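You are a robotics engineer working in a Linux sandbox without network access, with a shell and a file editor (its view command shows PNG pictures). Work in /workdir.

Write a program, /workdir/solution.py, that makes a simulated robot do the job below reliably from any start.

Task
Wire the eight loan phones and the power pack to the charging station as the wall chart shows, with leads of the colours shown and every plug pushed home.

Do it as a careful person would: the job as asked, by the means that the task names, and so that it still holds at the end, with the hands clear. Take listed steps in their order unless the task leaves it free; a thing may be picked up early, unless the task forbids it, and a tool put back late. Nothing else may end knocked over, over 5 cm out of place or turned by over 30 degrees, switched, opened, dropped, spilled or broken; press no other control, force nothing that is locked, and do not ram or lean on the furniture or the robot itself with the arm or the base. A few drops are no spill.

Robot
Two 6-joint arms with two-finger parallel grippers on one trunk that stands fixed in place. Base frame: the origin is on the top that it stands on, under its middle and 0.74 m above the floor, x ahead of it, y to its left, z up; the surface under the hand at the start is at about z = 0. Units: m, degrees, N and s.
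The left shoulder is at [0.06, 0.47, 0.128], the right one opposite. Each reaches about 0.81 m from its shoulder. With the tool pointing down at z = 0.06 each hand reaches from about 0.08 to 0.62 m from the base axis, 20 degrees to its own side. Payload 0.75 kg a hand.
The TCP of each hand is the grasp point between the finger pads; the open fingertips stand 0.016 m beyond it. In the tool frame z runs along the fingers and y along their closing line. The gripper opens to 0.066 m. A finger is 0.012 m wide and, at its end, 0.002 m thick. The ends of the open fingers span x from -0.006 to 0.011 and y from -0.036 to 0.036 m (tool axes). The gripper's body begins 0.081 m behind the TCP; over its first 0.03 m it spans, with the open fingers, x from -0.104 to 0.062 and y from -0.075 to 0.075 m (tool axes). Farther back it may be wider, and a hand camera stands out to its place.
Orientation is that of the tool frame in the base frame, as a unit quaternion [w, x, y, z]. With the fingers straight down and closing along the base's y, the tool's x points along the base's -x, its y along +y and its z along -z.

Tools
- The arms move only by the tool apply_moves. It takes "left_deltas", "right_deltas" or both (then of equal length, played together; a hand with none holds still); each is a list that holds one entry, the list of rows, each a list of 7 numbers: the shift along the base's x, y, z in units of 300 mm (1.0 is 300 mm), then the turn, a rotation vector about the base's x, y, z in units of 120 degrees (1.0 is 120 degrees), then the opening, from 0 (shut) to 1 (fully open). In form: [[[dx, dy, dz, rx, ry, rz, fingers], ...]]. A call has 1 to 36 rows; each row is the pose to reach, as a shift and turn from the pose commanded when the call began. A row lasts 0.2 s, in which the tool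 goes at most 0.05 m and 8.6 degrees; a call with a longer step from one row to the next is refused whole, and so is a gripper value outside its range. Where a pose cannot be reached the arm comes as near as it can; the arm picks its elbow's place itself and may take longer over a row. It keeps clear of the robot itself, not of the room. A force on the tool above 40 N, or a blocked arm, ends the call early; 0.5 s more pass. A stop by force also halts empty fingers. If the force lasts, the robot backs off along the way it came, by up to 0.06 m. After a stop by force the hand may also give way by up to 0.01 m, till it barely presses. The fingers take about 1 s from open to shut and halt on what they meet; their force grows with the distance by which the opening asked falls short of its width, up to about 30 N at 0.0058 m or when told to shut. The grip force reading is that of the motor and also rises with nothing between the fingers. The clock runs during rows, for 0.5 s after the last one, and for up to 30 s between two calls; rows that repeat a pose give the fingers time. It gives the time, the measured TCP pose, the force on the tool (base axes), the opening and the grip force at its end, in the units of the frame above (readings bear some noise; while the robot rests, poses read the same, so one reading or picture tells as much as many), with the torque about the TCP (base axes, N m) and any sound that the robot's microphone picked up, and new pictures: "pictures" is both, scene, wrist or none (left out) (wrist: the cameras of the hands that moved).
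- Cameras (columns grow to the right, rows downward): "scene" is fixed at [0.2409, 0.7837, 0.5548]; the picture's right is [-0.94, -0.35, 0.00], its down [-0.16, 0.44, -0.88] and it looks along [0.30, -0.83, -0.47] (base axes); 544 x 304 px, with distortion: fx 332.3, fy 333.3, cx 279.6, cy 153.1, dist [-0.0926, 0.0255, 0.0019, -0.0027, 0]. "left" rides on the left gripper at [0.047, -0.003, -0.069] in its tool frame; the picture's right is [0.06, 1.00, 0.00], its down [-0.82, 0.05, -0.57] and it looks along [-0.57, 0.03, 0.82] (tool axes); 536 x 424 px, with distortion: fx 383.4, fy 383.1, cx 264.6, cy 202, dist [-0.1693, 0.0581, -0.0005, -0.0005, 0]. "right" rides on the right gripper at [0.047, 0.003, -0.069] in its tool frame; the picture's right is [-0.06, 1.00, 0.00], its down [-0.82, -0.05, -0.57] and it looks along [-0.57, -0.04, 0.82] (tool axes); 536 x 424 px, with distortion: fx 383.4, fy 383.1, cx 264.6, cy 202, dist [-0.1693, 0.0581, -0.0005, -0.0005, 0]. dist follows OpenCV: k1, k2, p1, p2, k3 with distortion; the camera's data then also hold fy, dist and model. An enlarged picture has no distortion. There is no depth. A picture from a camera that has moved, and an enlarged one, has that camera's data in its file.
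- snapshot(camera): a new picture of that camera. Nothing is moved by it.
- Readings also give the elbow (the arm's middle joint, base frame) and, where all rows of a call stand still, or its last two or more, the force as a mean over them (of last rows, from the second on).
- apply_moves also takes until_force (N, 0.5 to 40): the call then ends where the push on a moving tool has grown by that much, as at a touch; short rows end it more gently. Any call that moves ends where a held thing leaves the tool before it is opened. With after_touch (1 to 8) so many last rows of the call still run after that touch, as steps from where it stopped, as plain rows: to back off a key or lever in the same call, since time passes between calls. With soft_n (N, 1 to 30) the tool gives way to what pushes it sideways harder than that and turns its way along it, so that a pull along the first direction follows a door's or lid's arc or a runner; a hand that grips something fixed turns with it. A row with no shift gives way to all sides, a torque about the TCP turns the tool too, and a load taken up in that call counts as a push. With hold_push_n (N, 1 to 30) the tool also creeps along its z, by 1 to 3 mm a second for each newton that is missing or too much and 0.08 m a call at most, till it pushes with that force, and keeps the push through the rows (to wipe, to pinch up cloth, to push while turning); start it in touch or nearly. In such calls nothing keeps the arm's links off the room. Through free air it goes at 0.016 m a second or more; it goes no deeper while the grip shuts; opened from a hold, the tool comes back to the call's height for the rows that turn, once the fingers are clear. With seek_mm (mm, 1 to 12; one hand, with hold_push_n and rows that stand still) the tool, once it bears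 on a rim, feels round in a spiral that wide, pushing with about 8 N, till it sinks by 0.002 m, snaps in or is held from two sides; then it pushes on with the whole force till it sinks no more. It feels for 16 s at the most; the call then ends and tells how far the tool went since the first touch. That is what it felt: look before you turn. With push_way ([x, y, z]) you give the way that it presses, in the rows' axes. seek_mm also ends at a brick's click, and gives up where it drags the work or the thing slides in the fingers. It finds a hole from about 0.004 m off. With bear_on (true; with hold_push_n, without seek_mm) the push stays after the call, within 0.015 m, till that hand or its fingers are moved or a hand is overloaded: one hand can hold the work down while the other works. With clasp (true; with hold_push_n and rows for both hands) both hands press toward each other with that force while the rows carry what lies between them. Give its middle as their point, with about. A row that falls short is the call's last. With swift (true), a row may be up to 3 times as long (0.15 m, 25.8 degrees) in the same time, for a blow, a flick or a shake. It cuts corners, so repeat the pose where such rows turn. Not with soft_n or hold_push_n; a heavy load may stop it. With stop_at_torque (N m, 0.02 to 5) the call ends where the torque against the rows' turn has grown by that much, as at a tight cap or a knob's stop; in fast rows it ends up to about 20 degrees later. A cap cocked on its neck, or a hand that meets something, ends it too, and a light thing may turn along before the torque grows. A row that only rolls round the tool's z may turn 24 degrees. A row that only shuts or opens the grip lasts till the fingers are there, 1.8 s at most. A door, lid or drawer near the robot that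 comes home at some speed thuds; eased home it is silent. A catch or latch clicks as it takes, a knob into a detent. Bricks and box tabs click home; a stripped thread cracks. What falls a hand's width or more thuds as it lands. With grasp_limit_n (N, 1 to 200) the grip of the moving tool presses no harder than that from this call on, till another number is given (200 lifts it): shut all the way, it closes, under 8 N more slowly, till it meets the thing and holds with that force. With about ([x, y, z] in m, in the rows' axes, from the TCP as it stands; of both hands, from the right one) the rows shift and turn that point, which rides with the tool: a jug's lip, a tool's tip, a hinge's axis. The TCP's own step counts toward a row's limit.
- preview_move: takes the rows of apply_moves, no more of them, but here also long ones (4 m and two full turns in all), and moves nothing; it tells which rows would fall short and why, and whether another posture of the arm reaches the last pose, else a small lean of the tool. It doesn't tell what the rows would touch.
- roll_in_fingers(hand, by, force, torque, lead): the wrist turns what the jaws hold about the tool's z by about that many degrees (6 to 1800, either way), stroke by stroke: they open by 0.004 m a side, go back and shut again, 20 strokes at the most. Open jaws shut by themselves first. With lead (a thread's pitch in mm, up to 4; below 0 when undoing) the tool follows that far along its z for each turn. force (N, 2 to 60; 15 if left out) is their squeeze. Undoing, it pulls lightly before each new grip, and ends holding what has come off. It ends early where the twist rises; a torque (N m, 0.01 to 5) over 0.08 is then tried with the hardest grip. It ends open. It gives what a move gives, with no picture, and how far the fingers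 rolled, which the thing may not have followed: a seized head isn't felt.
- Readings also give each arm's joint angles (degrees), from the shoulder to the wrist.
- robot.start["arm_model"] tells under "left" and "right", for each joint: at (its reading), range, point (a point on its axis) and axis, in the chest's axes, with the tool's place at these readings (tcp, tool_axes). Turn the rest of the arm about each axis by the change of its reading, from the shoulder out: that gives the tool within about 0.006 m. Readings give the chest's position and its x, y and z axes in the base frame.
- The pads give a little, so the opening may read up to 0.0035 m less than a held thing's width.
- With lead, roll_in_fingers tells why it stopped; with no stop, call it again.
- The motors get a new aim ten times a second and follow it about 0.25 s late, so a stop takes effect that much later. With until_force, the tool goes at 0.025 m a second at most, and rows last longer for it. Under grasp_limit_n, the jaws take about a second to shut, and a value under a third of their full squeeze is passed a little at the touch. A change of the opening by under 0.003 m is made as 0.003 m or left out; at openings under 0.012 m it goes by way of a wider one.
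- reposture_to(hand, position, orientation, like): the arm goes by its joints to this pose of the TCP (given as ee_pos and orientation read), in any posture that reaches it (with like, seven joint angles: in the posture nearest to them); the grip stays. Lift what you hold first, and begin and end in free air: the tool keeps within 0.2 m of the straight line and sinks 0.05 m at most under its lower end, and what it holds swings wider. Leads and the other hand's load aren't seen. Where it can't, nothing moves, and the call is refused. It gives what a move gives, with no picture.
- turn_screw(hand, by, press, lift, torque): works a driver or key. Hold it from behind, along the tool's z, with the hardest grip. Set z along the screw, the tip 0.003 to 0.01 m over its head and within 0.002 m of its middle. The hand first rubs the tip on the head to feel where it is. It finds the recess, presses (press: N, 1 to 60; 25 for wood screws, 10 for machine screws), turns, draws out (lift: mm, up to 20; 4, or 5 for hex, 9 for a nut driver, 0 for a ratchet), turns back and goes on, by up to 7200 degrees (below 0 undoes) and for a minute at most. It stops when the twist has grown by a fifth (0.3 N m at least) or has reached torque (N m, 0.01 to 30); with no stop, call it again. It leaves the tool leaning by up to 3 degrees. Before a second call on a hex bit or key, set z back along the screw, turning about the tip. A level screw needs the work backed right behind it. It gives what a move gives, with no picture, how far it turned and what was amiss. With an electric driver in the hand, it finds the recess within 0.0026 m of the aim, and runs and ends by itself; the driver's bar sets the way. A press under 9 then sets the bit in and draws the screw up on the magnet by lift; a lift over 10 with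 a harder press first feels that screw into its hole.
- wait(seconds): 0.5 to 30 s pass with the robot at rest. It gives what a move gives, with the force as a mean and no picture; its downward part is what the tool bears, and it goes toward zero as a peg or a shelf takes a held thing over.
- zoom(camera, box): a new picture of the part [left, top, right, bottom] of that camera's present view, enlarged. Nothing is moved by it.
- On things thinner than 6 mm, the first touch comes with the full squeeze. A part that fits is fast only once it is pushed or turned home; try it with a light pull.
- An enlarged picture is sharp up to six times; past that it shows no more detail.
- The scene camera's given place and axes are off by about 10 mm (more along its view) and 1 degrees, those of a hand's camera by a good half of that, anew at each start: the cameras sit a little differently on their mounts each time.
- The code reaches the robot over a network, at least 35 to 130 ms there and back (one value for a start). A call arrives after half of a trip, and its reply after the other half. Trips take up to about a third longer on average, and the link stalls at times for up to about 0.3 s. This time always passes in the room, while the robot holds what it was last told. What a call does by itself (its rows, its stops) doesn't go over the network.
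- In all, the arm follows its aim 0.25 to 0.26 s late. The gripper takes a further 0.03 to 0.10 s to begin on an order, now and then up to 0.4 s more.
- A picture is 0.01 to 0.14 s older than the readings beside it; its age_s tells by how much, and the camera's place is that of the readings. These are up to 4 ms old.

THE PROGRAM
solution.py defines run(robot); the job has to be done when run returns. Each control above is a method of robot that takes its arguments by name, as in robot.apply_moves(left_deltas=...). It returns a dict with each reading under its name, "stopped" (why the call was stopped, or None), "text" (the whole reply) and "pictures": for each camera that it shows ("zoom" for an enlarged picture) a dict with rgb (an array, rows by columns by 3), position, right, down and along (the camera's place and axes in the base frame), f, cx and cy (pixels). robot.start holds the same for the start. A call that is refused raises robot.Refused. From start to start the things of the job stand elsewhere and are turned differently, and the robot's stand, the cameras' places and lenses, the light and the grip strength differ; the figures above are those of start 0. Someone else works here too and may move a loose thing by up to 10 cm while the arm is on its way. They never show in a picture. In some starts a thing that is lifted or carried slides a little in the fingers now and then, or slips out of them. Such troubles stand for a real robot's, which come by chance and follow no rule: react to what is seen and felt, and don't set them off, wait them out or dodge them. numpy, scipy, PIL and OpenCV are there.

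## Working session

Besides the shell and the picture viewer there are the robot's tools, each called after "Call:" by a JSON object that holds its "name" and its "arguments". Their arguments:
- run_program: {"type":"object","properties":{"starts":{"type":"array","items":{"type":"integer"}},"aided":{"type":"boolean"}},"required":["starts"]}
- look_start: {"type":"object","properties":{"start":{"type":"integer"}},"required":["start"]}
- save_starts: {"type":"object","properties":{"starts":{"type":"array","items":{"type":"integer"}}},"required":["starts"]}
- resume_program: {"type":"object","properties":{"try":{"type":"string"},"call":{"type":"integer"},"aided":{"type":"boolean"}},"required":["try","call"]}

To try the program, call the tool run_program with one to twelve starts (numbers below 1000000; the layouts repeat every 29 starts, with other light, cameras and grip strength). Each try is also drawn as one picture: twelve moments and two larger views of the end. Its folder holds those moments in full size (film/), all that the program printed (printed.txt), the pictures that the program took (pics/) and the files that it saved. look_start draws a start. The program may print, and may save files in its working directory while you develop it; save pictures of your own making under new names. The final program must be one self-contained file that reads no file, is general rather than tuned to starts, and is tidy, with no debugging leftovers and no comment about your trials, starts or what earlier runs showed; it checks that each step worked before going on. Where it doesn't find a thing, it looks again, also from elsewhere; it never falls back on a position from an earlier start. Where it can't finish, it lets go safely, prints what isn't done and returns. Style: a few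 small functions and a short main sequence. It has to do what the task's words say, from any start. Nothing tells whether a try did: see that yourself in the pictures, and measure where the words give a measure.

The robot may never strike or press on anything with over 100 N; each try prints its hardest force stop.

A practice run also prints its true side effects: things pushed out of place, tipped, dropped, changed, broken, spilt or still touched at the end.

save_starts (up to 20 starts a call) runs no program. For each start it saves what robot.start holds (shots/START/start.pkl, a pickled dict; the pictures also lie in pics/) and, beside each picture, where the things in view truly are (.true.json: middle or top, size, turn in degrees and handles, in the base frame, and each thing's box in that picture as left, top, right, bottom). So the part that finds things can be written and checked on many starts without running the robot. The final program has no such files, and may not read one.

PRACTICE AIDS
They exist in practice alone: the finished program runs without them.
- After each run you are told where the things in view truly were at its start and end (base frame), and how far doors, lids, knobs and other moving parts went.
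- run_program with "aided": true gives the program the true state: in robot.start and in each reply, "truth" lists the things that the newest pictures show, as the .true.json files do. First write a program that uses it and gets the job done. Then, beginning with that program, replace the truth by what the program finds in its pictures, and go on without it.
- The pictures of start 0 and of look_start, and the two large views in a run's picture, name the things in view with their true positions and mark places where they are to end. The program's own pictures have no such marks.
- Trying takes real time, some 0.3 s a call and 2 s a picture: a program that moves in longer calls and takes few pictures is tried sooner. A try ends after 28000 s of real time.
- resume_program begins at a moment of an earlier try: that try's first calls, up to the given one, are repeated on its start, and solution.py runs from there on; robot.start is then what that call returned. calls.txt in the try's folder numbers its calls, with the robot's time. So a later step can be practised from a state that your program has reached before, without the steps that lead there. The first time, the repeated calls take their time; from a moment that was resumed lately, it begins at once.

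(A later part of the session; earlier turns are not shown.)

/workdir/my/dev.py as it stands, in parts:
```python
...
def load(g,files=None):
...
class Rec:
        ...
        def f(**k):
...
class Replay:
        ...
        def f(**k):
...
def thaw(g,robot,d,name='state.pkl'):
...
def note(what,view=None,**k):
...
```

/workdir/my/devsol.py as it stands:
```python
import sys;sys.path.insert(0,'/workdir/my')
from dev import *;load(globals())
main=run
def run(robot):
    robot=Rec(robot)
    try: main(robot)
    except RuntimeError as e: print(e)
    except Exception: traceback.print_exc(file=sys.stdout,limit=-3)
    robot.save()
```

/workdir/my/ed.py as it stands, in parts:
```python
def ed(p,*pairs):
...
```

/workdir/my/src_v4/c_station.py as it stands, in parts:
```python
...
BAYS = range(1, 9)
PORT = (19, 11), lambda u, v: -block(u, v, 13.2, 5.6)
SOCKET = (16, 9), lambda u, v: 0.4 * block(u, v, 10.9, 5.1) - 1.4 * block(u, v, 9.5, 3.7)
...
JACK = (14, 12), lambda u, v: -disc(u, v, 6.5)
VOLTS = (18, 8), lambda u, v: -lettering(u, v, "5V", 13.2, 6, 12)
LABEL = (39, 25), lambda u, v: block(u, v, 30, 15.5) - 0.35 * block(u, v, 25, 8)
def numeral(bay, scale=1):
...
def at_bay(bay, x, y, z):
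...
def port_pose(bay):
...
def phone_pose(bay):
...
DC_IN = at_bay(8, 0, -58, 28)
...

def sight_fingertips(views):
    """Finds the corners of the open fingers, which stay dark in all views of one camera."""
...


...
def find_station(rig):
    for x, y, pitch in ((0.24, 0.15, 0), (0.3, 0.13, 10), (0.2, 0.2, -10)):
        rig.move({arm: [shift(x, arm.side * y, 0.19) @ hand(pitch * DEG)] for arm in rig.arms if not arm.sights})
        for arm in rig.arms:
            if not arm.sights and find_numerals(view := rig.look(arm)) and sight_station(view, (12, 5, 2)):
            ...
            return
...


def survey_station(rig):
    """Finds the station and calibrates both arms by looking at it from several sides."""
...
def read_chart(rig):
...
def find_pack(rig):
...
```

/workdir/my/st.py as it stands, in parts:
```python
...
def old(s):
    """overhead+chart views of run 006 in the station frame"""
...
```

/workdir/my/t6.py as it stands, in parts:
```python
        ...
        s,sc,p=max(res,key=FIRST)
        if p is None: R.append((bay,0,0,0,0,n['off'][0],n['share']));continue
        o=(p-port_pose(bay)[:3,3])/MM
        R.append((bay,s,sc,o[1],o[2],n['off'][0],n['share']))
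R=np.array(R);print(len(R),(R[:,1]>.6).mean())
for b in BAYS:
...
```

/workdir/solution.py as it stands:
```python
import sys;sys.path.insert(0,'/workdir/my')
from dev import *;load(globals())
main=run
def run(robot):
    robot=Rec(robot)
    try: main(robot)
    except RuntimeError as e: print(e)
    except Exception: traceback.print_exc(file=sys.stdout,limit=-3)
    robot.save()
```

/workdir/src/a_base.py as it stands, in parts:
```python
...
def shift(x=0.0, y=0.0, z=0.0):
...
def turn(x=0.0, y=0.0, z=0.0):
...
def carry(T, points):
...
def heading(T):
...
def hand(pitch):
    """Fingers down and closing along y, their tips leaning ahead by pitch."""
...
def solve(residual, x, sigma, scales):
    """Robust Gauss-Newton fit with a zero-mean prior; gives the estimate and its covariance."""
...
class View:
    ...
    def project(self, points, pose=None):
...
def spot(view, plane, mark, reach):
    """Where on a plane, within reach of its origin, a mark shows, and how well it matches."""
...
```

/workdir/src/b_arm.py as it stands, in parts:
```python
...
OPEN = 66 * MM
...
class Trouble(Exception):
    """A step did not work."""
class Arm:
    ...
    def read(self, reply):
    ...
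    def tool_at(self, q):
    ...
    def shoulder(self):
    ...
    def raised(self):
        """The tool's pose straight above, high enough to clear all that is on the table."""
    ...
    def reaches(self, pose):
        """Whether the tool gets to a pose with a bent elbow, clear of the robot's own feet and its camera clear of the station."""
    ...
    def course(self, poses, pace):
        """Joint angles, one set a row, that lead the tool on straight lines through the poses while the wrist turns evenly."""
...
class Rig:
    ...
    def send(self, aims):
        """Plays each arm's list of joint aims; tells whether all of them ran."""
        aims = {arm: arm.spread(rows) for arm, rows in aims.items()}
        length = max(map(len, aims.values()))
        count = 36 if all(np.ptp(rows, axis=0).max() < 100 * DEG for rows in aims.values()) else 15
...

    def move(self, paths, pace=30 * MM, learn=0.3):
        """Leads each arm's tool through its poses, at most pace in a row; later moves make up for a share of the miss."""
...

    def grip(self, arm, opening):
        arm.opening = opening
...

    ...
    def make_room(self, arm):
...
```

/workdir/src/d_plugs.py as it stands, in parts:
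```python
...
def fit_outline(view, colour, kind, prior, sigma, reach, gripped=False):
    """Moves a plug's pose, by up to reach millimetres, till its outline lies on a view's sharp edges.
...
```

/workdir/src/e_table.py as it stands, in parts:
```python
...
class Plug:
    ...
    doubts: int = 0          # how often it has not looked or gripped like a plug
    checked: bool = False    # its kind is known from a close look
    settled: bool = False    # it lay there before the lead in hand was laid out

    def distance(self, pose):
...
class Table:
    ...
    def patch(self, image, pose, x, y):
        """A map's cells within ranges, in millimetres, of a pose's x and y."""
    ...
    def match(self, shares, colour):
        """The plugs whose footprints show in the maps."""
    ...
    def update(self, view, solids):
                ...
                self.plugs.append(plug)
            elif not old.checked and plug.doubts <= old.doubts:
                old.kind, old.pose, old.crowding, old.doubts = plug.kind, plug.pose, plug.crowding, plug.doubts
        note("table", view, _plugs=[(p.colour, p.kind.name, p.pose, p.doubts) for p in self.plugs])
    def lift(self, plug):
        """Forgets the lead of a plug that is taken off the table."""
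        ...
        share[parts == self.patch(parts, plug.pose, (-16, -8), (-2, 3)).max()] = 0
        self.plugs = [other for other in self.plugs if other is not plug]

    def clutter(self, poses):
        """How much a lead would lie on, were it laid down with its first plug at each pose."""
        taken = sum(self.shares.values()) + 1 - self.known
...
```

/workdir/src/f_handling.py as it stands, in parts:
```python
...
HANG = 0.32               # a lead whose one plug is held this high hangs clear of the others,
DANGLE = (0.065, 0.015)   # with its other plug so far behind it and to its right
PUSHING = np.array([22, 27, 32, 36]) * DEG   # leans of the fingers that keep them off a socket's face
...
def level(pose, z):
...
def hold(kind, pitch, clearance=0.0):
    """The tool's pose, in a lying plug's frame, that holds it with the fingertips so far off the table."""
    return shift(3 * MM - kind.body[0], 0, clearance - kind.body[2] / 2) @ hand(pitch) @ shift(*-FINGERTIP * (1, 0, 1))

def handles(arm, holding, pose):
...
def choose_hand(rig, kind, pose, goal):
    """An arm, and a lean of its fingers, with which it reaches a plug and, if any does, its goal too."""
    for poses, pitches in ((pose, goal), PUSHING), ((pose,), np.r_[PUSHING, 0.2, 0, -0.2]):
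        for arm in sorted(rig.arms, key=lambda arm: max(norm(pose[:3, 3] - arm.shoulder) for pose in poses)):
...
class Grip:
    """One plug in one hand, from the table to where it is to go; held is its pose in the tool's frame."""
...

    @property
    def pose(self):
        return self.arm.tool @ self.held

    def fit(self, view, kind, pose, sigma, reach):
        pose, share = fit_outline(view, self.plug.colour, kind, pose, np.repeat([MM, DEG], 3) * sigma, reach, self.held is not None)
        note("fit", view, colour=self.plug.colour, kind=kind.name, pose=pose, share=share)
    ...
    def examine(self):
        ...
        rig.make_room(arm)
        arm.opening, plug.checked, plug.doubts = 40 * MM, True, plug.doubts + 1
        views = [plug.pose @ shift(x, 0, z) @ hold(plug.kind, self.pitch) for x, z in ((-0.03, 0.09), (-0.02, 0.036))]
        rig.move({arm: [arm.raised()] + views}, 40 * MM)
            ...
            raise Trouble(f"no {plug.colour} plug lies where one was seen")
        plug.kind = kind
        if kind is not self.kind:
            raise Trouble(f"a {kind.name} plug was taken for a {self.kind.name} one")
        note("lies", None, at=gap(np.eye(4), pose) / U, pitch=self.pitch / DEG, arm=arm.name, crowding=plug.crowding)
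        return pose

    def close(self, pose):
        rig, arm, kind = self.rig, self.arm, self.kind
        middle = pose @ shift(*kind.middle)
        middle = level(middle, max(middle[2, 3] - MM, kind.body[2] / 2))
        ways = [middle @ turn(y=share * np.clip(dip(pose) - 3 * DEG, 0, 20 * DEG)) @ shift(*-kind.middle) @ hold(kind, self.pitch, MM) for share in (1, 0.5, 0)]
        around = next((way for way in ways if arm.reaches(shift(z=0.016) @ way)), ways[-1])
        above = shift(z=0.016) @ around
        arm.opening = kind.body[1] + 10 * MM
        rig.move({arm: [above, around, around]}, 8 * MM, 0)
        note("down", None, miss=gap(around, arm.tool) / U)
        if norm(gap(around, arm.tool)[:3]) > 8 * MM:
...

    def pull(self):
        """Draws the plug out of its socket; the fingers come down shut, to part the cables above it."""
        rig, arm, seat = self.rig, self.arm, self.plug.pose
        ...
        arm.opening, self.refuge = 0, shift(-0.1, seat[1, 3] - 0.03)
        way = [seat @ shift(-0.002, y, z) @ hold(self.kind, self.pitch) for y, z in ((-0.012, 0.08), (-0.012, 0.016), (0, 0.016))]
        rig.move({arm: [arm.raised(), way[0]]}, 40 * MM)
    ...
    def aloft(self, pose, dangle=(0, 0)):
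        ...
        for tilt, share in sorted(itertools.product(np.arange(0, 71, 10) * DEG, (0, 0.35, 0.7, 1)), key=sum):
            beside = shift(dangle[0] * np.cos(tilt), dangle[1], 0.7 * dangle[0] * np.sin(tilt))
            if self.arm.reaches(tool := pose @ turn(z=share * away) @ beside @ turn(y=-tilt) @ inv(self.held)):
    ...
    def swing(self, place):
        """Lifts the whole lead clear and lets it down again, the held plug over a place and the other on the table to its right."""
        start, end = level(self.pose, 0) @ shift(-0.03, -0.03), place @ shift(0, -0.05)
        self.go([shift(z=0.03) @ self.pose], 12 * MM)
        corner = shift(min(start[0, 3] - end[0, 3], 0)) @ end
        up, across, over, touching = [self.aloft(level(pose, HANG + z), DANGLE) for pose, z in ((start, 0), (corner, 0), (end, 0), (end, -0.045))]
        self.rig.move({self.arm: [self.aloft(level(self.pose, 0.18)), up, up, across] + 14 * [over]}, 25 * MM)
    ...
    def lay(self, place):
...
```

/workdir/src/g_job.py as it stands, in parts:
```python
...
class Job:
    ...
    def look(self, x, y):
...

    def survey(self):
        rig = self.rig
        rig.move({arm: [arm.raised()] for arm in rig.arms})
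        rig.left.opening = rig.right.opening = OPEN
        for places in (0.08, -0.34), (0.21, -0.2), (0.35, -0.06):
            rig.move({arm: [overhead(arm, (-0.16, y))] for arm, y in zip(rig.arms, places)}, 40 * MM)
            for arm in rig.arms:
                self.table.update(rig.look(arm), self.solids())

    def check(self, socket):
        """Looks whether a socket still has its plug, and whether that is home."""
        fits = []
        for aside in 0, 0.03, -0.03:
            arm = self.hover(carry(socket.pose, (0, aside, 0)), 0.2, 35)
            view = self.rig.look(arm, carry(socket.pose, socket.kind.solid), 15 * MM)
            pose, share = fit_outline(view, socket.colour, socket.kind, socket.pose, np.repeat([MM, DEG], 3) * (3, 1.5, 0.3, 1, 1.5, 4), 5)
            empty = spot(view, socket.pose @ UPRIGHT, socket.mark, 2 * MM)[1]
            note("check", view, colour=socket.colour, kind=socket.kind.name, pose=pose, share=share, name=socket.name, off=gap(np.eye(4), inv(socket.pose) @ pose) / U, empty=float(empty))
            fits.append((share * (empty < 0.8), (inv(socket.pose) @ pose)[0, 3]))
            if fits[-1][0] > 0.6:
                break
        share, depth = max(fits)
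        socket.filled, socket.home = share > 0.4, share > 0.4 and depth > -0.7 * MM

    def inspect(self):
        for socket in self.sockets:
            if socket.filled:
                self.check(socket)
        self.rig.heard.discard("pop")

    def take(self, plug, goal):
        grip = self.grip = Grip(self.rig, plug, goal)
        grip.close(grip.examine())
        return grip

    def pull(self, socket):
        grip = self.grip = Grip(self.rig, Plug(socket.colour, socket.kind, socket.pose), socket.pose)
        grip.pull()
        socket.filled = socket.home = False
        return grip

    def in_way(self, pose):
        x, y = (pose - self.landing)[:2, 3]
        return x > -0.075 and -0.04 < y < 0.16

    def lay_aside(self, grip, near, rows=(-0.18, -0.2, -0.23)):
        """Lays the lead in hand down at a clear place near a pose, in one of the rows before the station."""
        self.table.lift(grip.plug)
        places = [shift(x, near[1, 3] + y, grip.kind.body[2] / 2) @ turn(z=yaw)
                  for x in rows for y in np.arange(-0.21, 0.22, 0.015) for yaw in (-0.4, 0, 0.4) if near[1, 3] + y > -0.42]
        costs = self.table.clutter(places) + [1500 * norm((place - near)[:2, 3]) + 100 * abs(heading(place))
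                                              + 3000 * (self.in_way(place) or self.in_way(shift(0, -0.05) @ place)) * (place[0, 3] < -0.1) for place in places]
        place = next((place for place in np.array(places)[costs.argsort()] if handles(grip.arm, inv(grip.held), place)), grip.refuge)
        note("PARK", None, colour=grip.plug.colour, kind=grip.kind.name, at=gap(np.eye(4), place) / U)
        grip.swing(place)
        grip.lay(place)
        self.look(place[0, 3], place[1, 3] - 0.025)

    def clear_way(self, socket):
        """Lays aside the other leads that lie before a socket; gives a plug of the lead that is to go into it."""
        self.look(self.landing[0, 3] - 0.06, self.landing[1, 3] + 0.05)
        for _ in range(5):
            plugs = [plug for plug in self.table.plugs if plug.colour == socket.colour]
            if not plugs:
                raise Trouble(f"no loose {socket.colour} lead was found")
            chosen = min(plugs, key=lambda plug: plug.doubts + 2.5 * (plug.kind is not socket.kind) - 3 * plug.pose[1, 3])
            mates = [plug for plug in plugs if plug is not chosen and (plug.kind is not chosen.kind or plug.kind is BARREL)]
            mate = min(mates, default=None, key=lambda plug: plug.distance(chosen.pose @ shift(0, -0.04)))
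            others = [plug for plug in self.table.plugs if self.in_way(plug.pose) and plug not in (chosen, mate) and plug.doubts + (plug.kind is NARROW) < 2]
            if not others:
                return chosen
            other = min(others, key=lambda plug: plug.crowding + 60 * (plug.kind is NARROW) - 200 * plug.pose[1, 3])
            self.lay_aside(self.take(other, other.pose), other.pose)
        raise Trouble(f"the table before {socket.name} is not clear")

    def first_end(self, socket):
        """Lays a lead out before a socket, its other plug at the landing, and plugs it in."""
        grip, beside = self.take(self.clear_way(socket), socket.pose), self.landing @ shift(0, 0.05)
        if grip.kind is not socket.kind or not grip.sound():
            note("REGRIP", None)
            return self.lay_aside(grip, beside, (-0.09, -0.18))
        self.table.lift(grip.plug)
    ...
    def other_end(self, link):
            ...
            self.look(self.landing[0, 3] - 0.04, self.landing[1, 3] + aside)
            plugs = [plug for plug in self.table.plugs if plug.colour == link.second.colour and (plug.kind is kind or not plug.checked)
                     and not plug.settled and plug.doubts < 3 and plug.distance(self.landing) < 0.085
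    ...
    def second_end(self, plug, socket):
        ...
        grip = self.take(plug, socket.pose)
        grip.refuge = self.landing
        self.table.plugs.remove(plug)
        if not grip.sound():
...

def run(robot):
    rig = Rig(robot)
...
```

View /workdir/my/m.png

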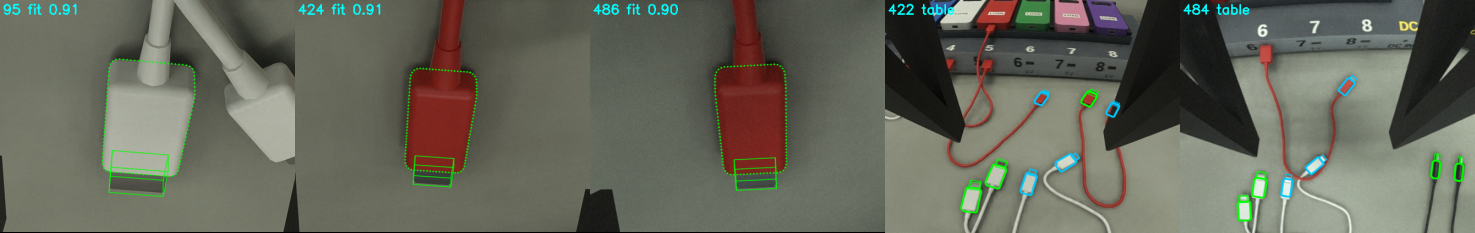

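```bash
cd /workdir/my; rm -rf src_v5; cp -r ../src src_v5; cat > e1.py <<'E'
from ed import ed
ed('b_arm.py','''    def grip(self, arm, opening):''','''    def trim(self, arm, pose):
        """Makes up for what friction has kept a tool short of a pose."""
        if norm(gap(pose, arm.tool)[:3]) > 2.5 * MM and norm(arm.force) < 14:
            self.send({arm: 2 * [arm.aim + arm.course([pose], 30 * MM)[-1] - arm.q]})

    def grip(self, arm, opening):''')
ed('c_station.py','MARKS = [(DC_IN...LABEL))]','''LABELS = [(at_bay(bay, 90.45, 0, 75.2) @ LYING, LABEL) for bay in BAYS]
MARKS = LABELS + [(DC_IN @ UPRIGHT, JACK)] + [(pose @ UPRIGHT, mark) for bay in BAYS for pose, mark in (
    (port_pose(bay), PORT), (phone_pose(bay), SOCKET), (at_bay(bay, 0.43, 0.66, 10.25), VOLTS))]


def spot_marks(view, marks, reach):
    """The place and the pixel of each mark that shows."""
    return [(plane[:3, 3], view.project(point)) for plane, mark in marks for point, score in [spot(view, plane, mark, reach)] if score > 0.61]''',
'''    planes = {bay...if score > 0.6]''','''    seen = spot_marks(view, [(at_bay(bay, 13.6, 0.3, 46) @ LYING, numeral(bay)) for bay in BAYS], 14 * MM)''',
'''        seen = [(plane[:3, 3], view.project(point)) for plane, mark in MARKS...if score > 0.62]''','''        seen = spot_marks(view, MARKS, reach * MM)''',
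'''def sight_fingertips(views):''','''def sight_labels(view):
    """The camera's pose, cleared of the play in its arm's joints by the labels on the phones."""
    seen = spot_marks(view, LABELS, 4 * MM)
    camera = lambda play: view.arm.tool_at(view.q + play) @ view.arm.camera
    miss = lambda play: np.ravel([view.project(point, camera(play)) - pixel for point, pixel in seen]) / 0.4
    note("labels", view, count=len(seen))
    return camera(solve(miss, np.zeros(6), [0.2 * DEG] * 6, [10, 3, 2])[0])


def sight_fingertips(views):''',
'''        rig.move({arm: [shift(x, arm.side * y, 0.19) @ hand(pitch * DEG)] for arm in rig.arms if not arm.sights})
''','''        lost = [arm for arm in rig.arms if not arm.sights]
        rig.move({arm: [shift(x, arm.side * y, 0.19) @ hand(pitch * DEG)] for arm in lost})
''',
'''        for arm in rig.arms:
            if not arm.sights and find_numerals''','''        for arm in lost:
            if find_numerals''')
ed('b_arm.py','length = max(map(len, aims.values()))','length = max(map(len, aims.values()), default=0)')
ed('e_table.py','''    checked: bool = False    # its kind is known from a close look
''','''    looks: int = 0           # how often it has been looked at closely, which tells its kind for sure
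    fresh: bool = True       # no lead has been lifted since it was last seen
''',
'''        return self.colour == other.colour and self.distance...> 0.9''','''        x, y = (inv(self.pose) @ other.pose @ shift(-0.012))[:2, 3] / MM + (12, 0)
        return self.colour == other.colour and np.hypot(x / 15, y / 7) < 1 and self.pose[:3, 0] @ other.pose[:3, 0] > 0.9''',
'''            elif not old.checked and plug.doubts <= old.doubts:
''','''                continue
            old.fresh = True
            if not old.looks and plug.doubts <= old.doubts:
''',
'''        self.plugs = [other for other in self.plugs if other is not plug]
''','''        self.plugs = [other for other in self.plugs if other is not plug]
        for other in self.plugs:
            other.fresh = False
''',
'''        """How much a lead would lie on...for pose in poses])''','''        """How much a lead would lie on, were it laid down with its left plug at each pose."""
        taken = sum(self.shares.values()) + 1 - self.known
        behind = taken - 0.95 * (1 - self.known)
        return np.array([10 * self.patch(taken, pose, (-35, 15), (-22, 23)).sum() + 4 * self.patch(taken, pose, (-50, 5), (-78, -22)).sum()
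                         + self.patch(behind, pose, (-180, -35), (-45, 25)).sum() for pose in poses])''')
ed('f_handling.py','''DANGLE = (0.065, 0.015)   # with its other plug so far behind it and to its right''','''DANGLE = (0.065, 0.015)   # with its other plug so far behind it and beside it''',
'''def overhead(arm, place...camera's sight")''','''def overhead(arms, place, distance, slant):
    """The first arm that can, and a tool pose at which its camera looks down on a place, slanted by so many degrees or a few more."""
    for arm, lean in itertools.product(arms, range(slant, 60, 5)):
        tool = shift(*place) @ hand((lean - 35) * DEG) @ shift(*-carry(arm.camera, (0, 0, distance)))
        if arm.reaches(tool):
            return arm, tool
    raise Trouble("a place is out of both cameras' sight")''',
'''    return shift(3 * MM - kind.body[0], 0, clearance - kind.body[2] / 2)''','''    clearance += 10 * MM * max(-np.sin(pitch), 0)
    return shift(3 * MM - kind.body[0], 0, clearance - kind.body[2] / 2)''',
'np.r_[PUSHING, 0.2, 0, -0.2]','np.r_[PUSHING, 0.2, 0, -0.2, -0.4, -0.6]',
'''    def fit(self, view, kind''','''    @property
    def side(self):
        """To which side of this plug the cable likes to curl: 1 is left, -1 right."""
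        return 1 if self.kind is NARROW else -1

    def fit(self, view, kind''',
'''        arm.opening, plug.checked, plug.doubts = 40 * MM, True, plug.doubts + 1
''','''        arm.opening, plug.looks = 40 * MM, plug.looks + 1
''',
'''        plug.kind = kind
        if kind is not self.kind:
            raise Trouble(f"a {kind.name} plug was taken for a {self.kind.name} one")
''','''        plug.kind = self.kind = kind
''',
'''    def close(self, pose):
        rig, arm, kind = self.rig, self.arm, self.kind
        middle = pose @ shift(*kind.middle)
''','''    def close(self, pose):
        """Grips the plug near its rear end; if it lies crowded, closely, and at another spot with each try."""
        rig, arm, kind, crowded = self.rig, self.arm, self.kind, self.plug.crowding > 60
        middle = pose @ shift(*kind.middle) @ shift(crowded * (-5, 0, 11)[self.plug.looks % 3] * MM)
''',
'''        arm.opening = kind.body[1] + 10 * MM
        rig.move({arm: [above, around, around]}, 8 * MM, 0)
''','''        arm.opening = kind.body[1] + (4 if crowded else 10) * MM
        rig.move({arm: [above, around, around]}, 4.5 * MM, 0)
        note("first", None, miss=gap(around, arm.tool) / U, force=arm.force)
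        rig.trim(arm, around)
''',
'''    def pull(self):
        """Draws the plug out of its socket; the fingers come down shut, to part the cables above it."""''','''    def pull(self, side):
        """Draws the plug out of its socket; the fingers come down shut on one side of it, to part the cables above."""''',
'((-0.012, 0.08), (-0.012, 0.016), (0, 0.016))','((0.012 * side, 0.08), (0.012 * side, 0.016), (0, 0.016))',
'''other on the table to its right."""
        start, end = level(self.pose, 0) @ shift(-0.03, -0.03), place @ shift(0, -0.05)
''','''other on the table beside it."""
        start, end = level(self.pose, 0) @ shift(-0.03, 0.03 * self.side), place @ shift(0, 0.05 * self.side)
''',
'''        up, across, over, touching = [self.aloft(level(pose, HANG + z), DANGLE) for pose, z in''','''        up, across, over, touching = [self.aloft(level(pose, HANG + z), DANGLE) for pose, z in''',
'''dangle[0] * np.cos(tilt), dangle[1], 0.7''','''dangle[0] * np.cos(tilt), -dangle[1] * self.side, 0.7''')
ed('g_job.py','''        arm = min(rig.arms, key=lambda arm: abs...        return arm
''','''        arms = sorted(rig.arms, key=lambda arm: abs(arm.shoulder[1] - place[1]) + 0.3 * abs(arm.tool[1, 3] - place[1]))
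        arm, tool = overhead(arms, place, distance, slant)
        rig.make_room(arm)
        if arm.tool[2, 3] < 0.09 or arm.opening < OPEN:
            rig.move({arm: [arm.raised()]})
        arm.opening = OPEN
        rig.move({arm: [tool]}, 40 * MM)
        return arm
''',
'''    def survey(self):...    def inspect(self):''','''    def survey(self):
        for y in -0.34, -0.2, -0.06, 0.08, 0.21, 0.35:
            self.attempt(self.look, -0.16, y)

    def search(self, colour):
        """The loose plugs of a colour; looks for them farther afield if none is known for sure."""
        known = lambda: [plug for plug in self.table.plugs if plug.colour == colour]
        for x, y in itertools.product((-0.12, -0.28), np.arange(0.5, -0.46, -0.095)):
            if all(plug.doubts > 2 for plug in known()):
                self.attempt(self.look, x, y)
        if not known():
            raise Trouble(f"no loose {colour} lead was found")
        return known()

    def check(self, socket):
        """Looks whether a socket still has its plug, and whether that is home and straight."""
        fits = []
        for aside in 0, 0.03, -0.03:
            arm = self.hover((0.035, socket.pose[1, 3] + aside, 0.05), 0.21, 35)
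            camera = sight_labels(self.rig.look(arm))
            view = self.rig.look(arm, carry(socket.pose, socket.kind.solid), 15 * MM)
            note("raw", None, moved=(carry(camera @ inv(view.pose), socket.pose[:3, 3]) - socket.pose[:3, 3]) / MM)
            view.pose = camera
            pose, share = fit_outline(view, socket.colour, socket.kind, socket.pose, np.repeat([MM, DEG], 3) * (3, 1.5, 0.3, 1, 1.5, 4), 5)
            empty = spot(view, socket.pose @ UPRIGHT, socket.mark, 2 * MM)[1]
            note("check", view, colour=socket.colour, kind=socket.kind.name, pose=pose, share=share, name=socket.name, off=gap(np.eye(4), inv(socket.pose) @ pose) / U, empty=float(empty))
            fits.append((share * (empty < 0.8), inv(socket.pose) @ pose))
            if fits[-1][0] > 0.6:
                break
        share, off = max(fits, key=FIRST)
        socket.filled = share > 0.4
        socket.home = socket.filled and off[0, 3] > -2 * MM and abs(heading(off)) < 7 * DEG

    def inspect(self):''',
'''        grip = self.grip = Grip(self.rig, plug, goal)
''','''        plug.doubts += 1
        grip = self.grip = Grip(self.rig, plug, goal)
''',
'''        grip.pull()
''','''        above = [link for link in self.links if link.second is not socket and abs((link.second.pose - socket.pose)[1, 3]) < 0.01]
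        grip.pull(1 if above and above[0].first.pose[1, 3] < socket.pose[1, 3] else -1)
''',
'''    def in_way(self, pose):...    def first_end(self, socket):''','''    def in_way(self, pose):
        """Whether a plug or the start of its cable lies where the lead in work is to come down."""
        x, y, _ = (carry(pose, [(0, 0, 0), (-0.04, 0, 0), (-0.08, 0, 0)]) - self.landing[:3, 3]).T
        return ((x > -0.075) & (y > -0.065) & (y < 0.16)).any()

    def lay_aside(self, grip, near, rows=(-0.18, -0.2, -0.225, -0.25, -0.28)):
        """Lays the lead in hand down at a clear place near a pose, in one of the rows before the station."""
        self.table.lift(grip.plug)
        arm, own = grip.arm, shift(0, -0.05 * (grip.side > 0))
        places = [shift(x, y, grip.kind.body[2] / 2) @ turn(z=0.08) for x in rows for y in np.arange(-0.405, 0.43, 0.015) if abs(y - near[1, 3]) < 0.3]
        awkward = lambda place: sum(not handles(arm, hold(WIDE, PUSHING[0]), place @ turn(z=yaw)) for yaw in (-0.5, -0.1))
        costs = self.table.clutter(places) + [1500 * norm((place - near)[:2, 3]) + 400 * awkward(place)
                                              + 3000 * (self.in_way(place) or self.in_way(shift(0, -0.05) @ place)) * (place[0, 3] < -0.1) for place in places]
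        place = next((place for place in np.array(places)[costs.argsort()] @ own if handles(arm, inv(grip.held), place)), grip.refuge)
        note("PARK", None, colour=grip.plug.colour, kind=grip.kind.name, at=gap(np.eye(4), place) / U, cost=costs.min(), awkward=awkward(place))
        grip.swing(place)
        grip.lay(place)
        self.look(place[0, 3] - 0.02, place[1, 3] + 0.025 * grip.side)

    def next_plug(self, socket):
        """A plug of the next lead to lift, and whether that lead is to go into the socket or only lies in the way."""
        plugs = self.search(socket.colour)
        chosen = min(plugs, key=lambda plug: plug.doubts + 1.8 * (plug.kind is not socket.kind) + plug.crowding / 400
                     - 3 * plug.pose[1, 3] - 0.9 * self.in_way(plug.pose))
        mates = [plug for plug in plugs if plug is not chosen and (plug.kind is not chosen.kind or plug.kind is BARREL)]
        mate = min(mates, default=None, key=lambda plug: plug.distance(chosen.pose @ shift(0, 0.04 if chosen.kind is NARROW else -0.04)))
        others = [plug for plug in self.table.plugs if self.in_way(plug.pose) and plug not in (chosen, mate) and plug.doubts + (plug.kind is NARROW) < 2]
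        return min(others, default=chosen, key=lambda plug: plug.crowding + 100 * (plug.kind is NARROW) - 200 * plug.pose[1, 3]), not others

    def clear_way(self, socket):
        """Lays aside the other leads that lie before a socket; gives a plug of the lead that is to go into it."""
        self.look(self.landing[0, 3] - 0.06, self.landing[1, 3] + 0.03)
        for _ in range(16):
            plug, wanted = self.next_plug(socket)
            if not plug.fresh:
                plug.fresh = True
                self.look(plug.pose[0, 3] - 0.04, plug.pose[1, 3] - 0.01)
            elif wanted:
                return plug
            else:
                self.lay_aside(self.take(plug, plug.pose), plug.pose)
        raise Trouble(f"the table before {socket.name} is not clear")

    def first_end(self, socket):''',
'(plug.kind is kind or not plug.checked)','(plug.kind is kind or not plug.looks)',
'''        grip.refuge = self.landing
''','''        if grip.kind is not socket.kind:
            raise Trouble("another lead's plug was taken")
        grip.refuge = self.landing
''',
'''    try:
        survey_station(rig)...        return
''','''    job = prepare(rig)
    if job is None:
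        return
''',
'''def run(robot):''','''def prepare(rig):
    """Looks at the station, the wall chart and the power pack; gives the job, or None if that fails time and again."""
    for _ in range(3):
        try:
            rig.move({arm: [arm.raised()] for arm in rig.arms})
            survey_station(rig)
            return Job(rig, read_chart(rig), find_pack(rig))
        except Trouble as trouble:
            note("TROUBLE", None, text=str(trouble))
            reason = trouble
    print(f"Nothing is wired: {reason}.")
    return None


def run(robot):''')
E
python e1.py
cat > build.py <<'E'
import glob,re,sys
s=''.join(open(f).read() for f in sorted(glob.glob('/workdir/src/*.py')))
s=''.join(l for l in s.splitlines(True) if not re.match(r'\s*note\(',l))
assert 'note(' not in s
open(sys.argv[1] if len(sys.argv)>1 else '/workdir/solution.py','w').write(s);compile(s,'s','exec');print(len(s.splitlines()),'lines')
E
python build.py /tmp/s.py; python -m pyflakes /tmp/s.py 2>&1 | head; sed -i 's/CUR.get(.limit.,8)/CUR.get("limit",12)/' dev.py
cat > t7.py <<'E'
from st import *
import time
class R:
    class Refused(Exception): pass
st=pickle.load(open('/workdir/runs/034_start22/'+sorted(f for f in os.listdir('/workdir/runs/034_start22') if f.startswith('state'))[0],'rb'))
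n=st['n']
for p in st['plugs']: p.pop('checked',0)
rig,_=thaw(globals(),R(),'034_start22',f'state{n}.pkl')
t=time.time()
for arm in rig.arms:
  for x in (-.09,-0.18,-.2,-.225,-.25,-.28):
    print(arm.name[0],''.join(str(sum(not handles(arm, hold(WIDE, PUSHING[0]), shift(x,y,.0044) @ turn(z=yaw+.08)) for yaw in (-0.5, -0.1))) for y in np.arange(-0.405, 0.43, 0.015)[::-1]))
print(time.time()-t,rig.left.base[:3,3])
for x,y in (-.1,.2),(-.1,0),(-.05,.1),(-.15,-.2):
    o=''
    for yaw in range(-180,180,20):
        try: a,p=choose_hand(rig,WIDE,shift(x,y,.0044)@turn(z=yaw*DEG),port_pose(4));o+=' %s%d'%(a.name[0],p/DEG)
        except Trouble: o+=' --'
    print(o)
E
python t7.py
```

```text
1308 lines
python3.13: No module named pyflakes
l 22222221110000000000011122222222221211222222222222222222
l 22222221100000000001122222222222222222222222222222222222
l 22222211000000000001122222222222222222222222222222222222
l 22222110000000000001122222222222222222222222222222222222
l 22221100000000000000112222222222222222222222222222222222
l 21110000000000000000011222222222222122222222222222222222
r 22222222222222222221122112222222211000000000000111222222
r 22222222222222222222222222222222222111000000000112222222
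r 22222222222222222222222222222222222111000000000112222222
r 22222222222222222222222222222222222110000000000011222222
r 22222222222222222222222222222222222110000000000001122222
r 22222222222222222222222222222222211100000000000000012222
5.6514892578125 [-0.28  0.02 -0.  ]
 l11 l11 l11 l22 l22 l22 l22 l22 l22 l22 l22 l22 l22 l22 r22 r27 l11 l11
 r11 r11 r11 l22 l22 l22 l22 r0 r-11 r-11 r0 l22 r22 r22 r22 r22 r11 r11
 l-22 l-22 l-11 l11 l22 l22 l22 l22 l22 l22 l22 l22 l22 l22 l22 l-11 l-11 l-22
 r22 r22 r22 l36 l27 r22 r22 r22 r22 r22 r22 r22 r0 r0 r11 r22 r22 r22
```

```bash
cd /workdir; cp my/devsol.py solution.py
```

```text
(no output)
```

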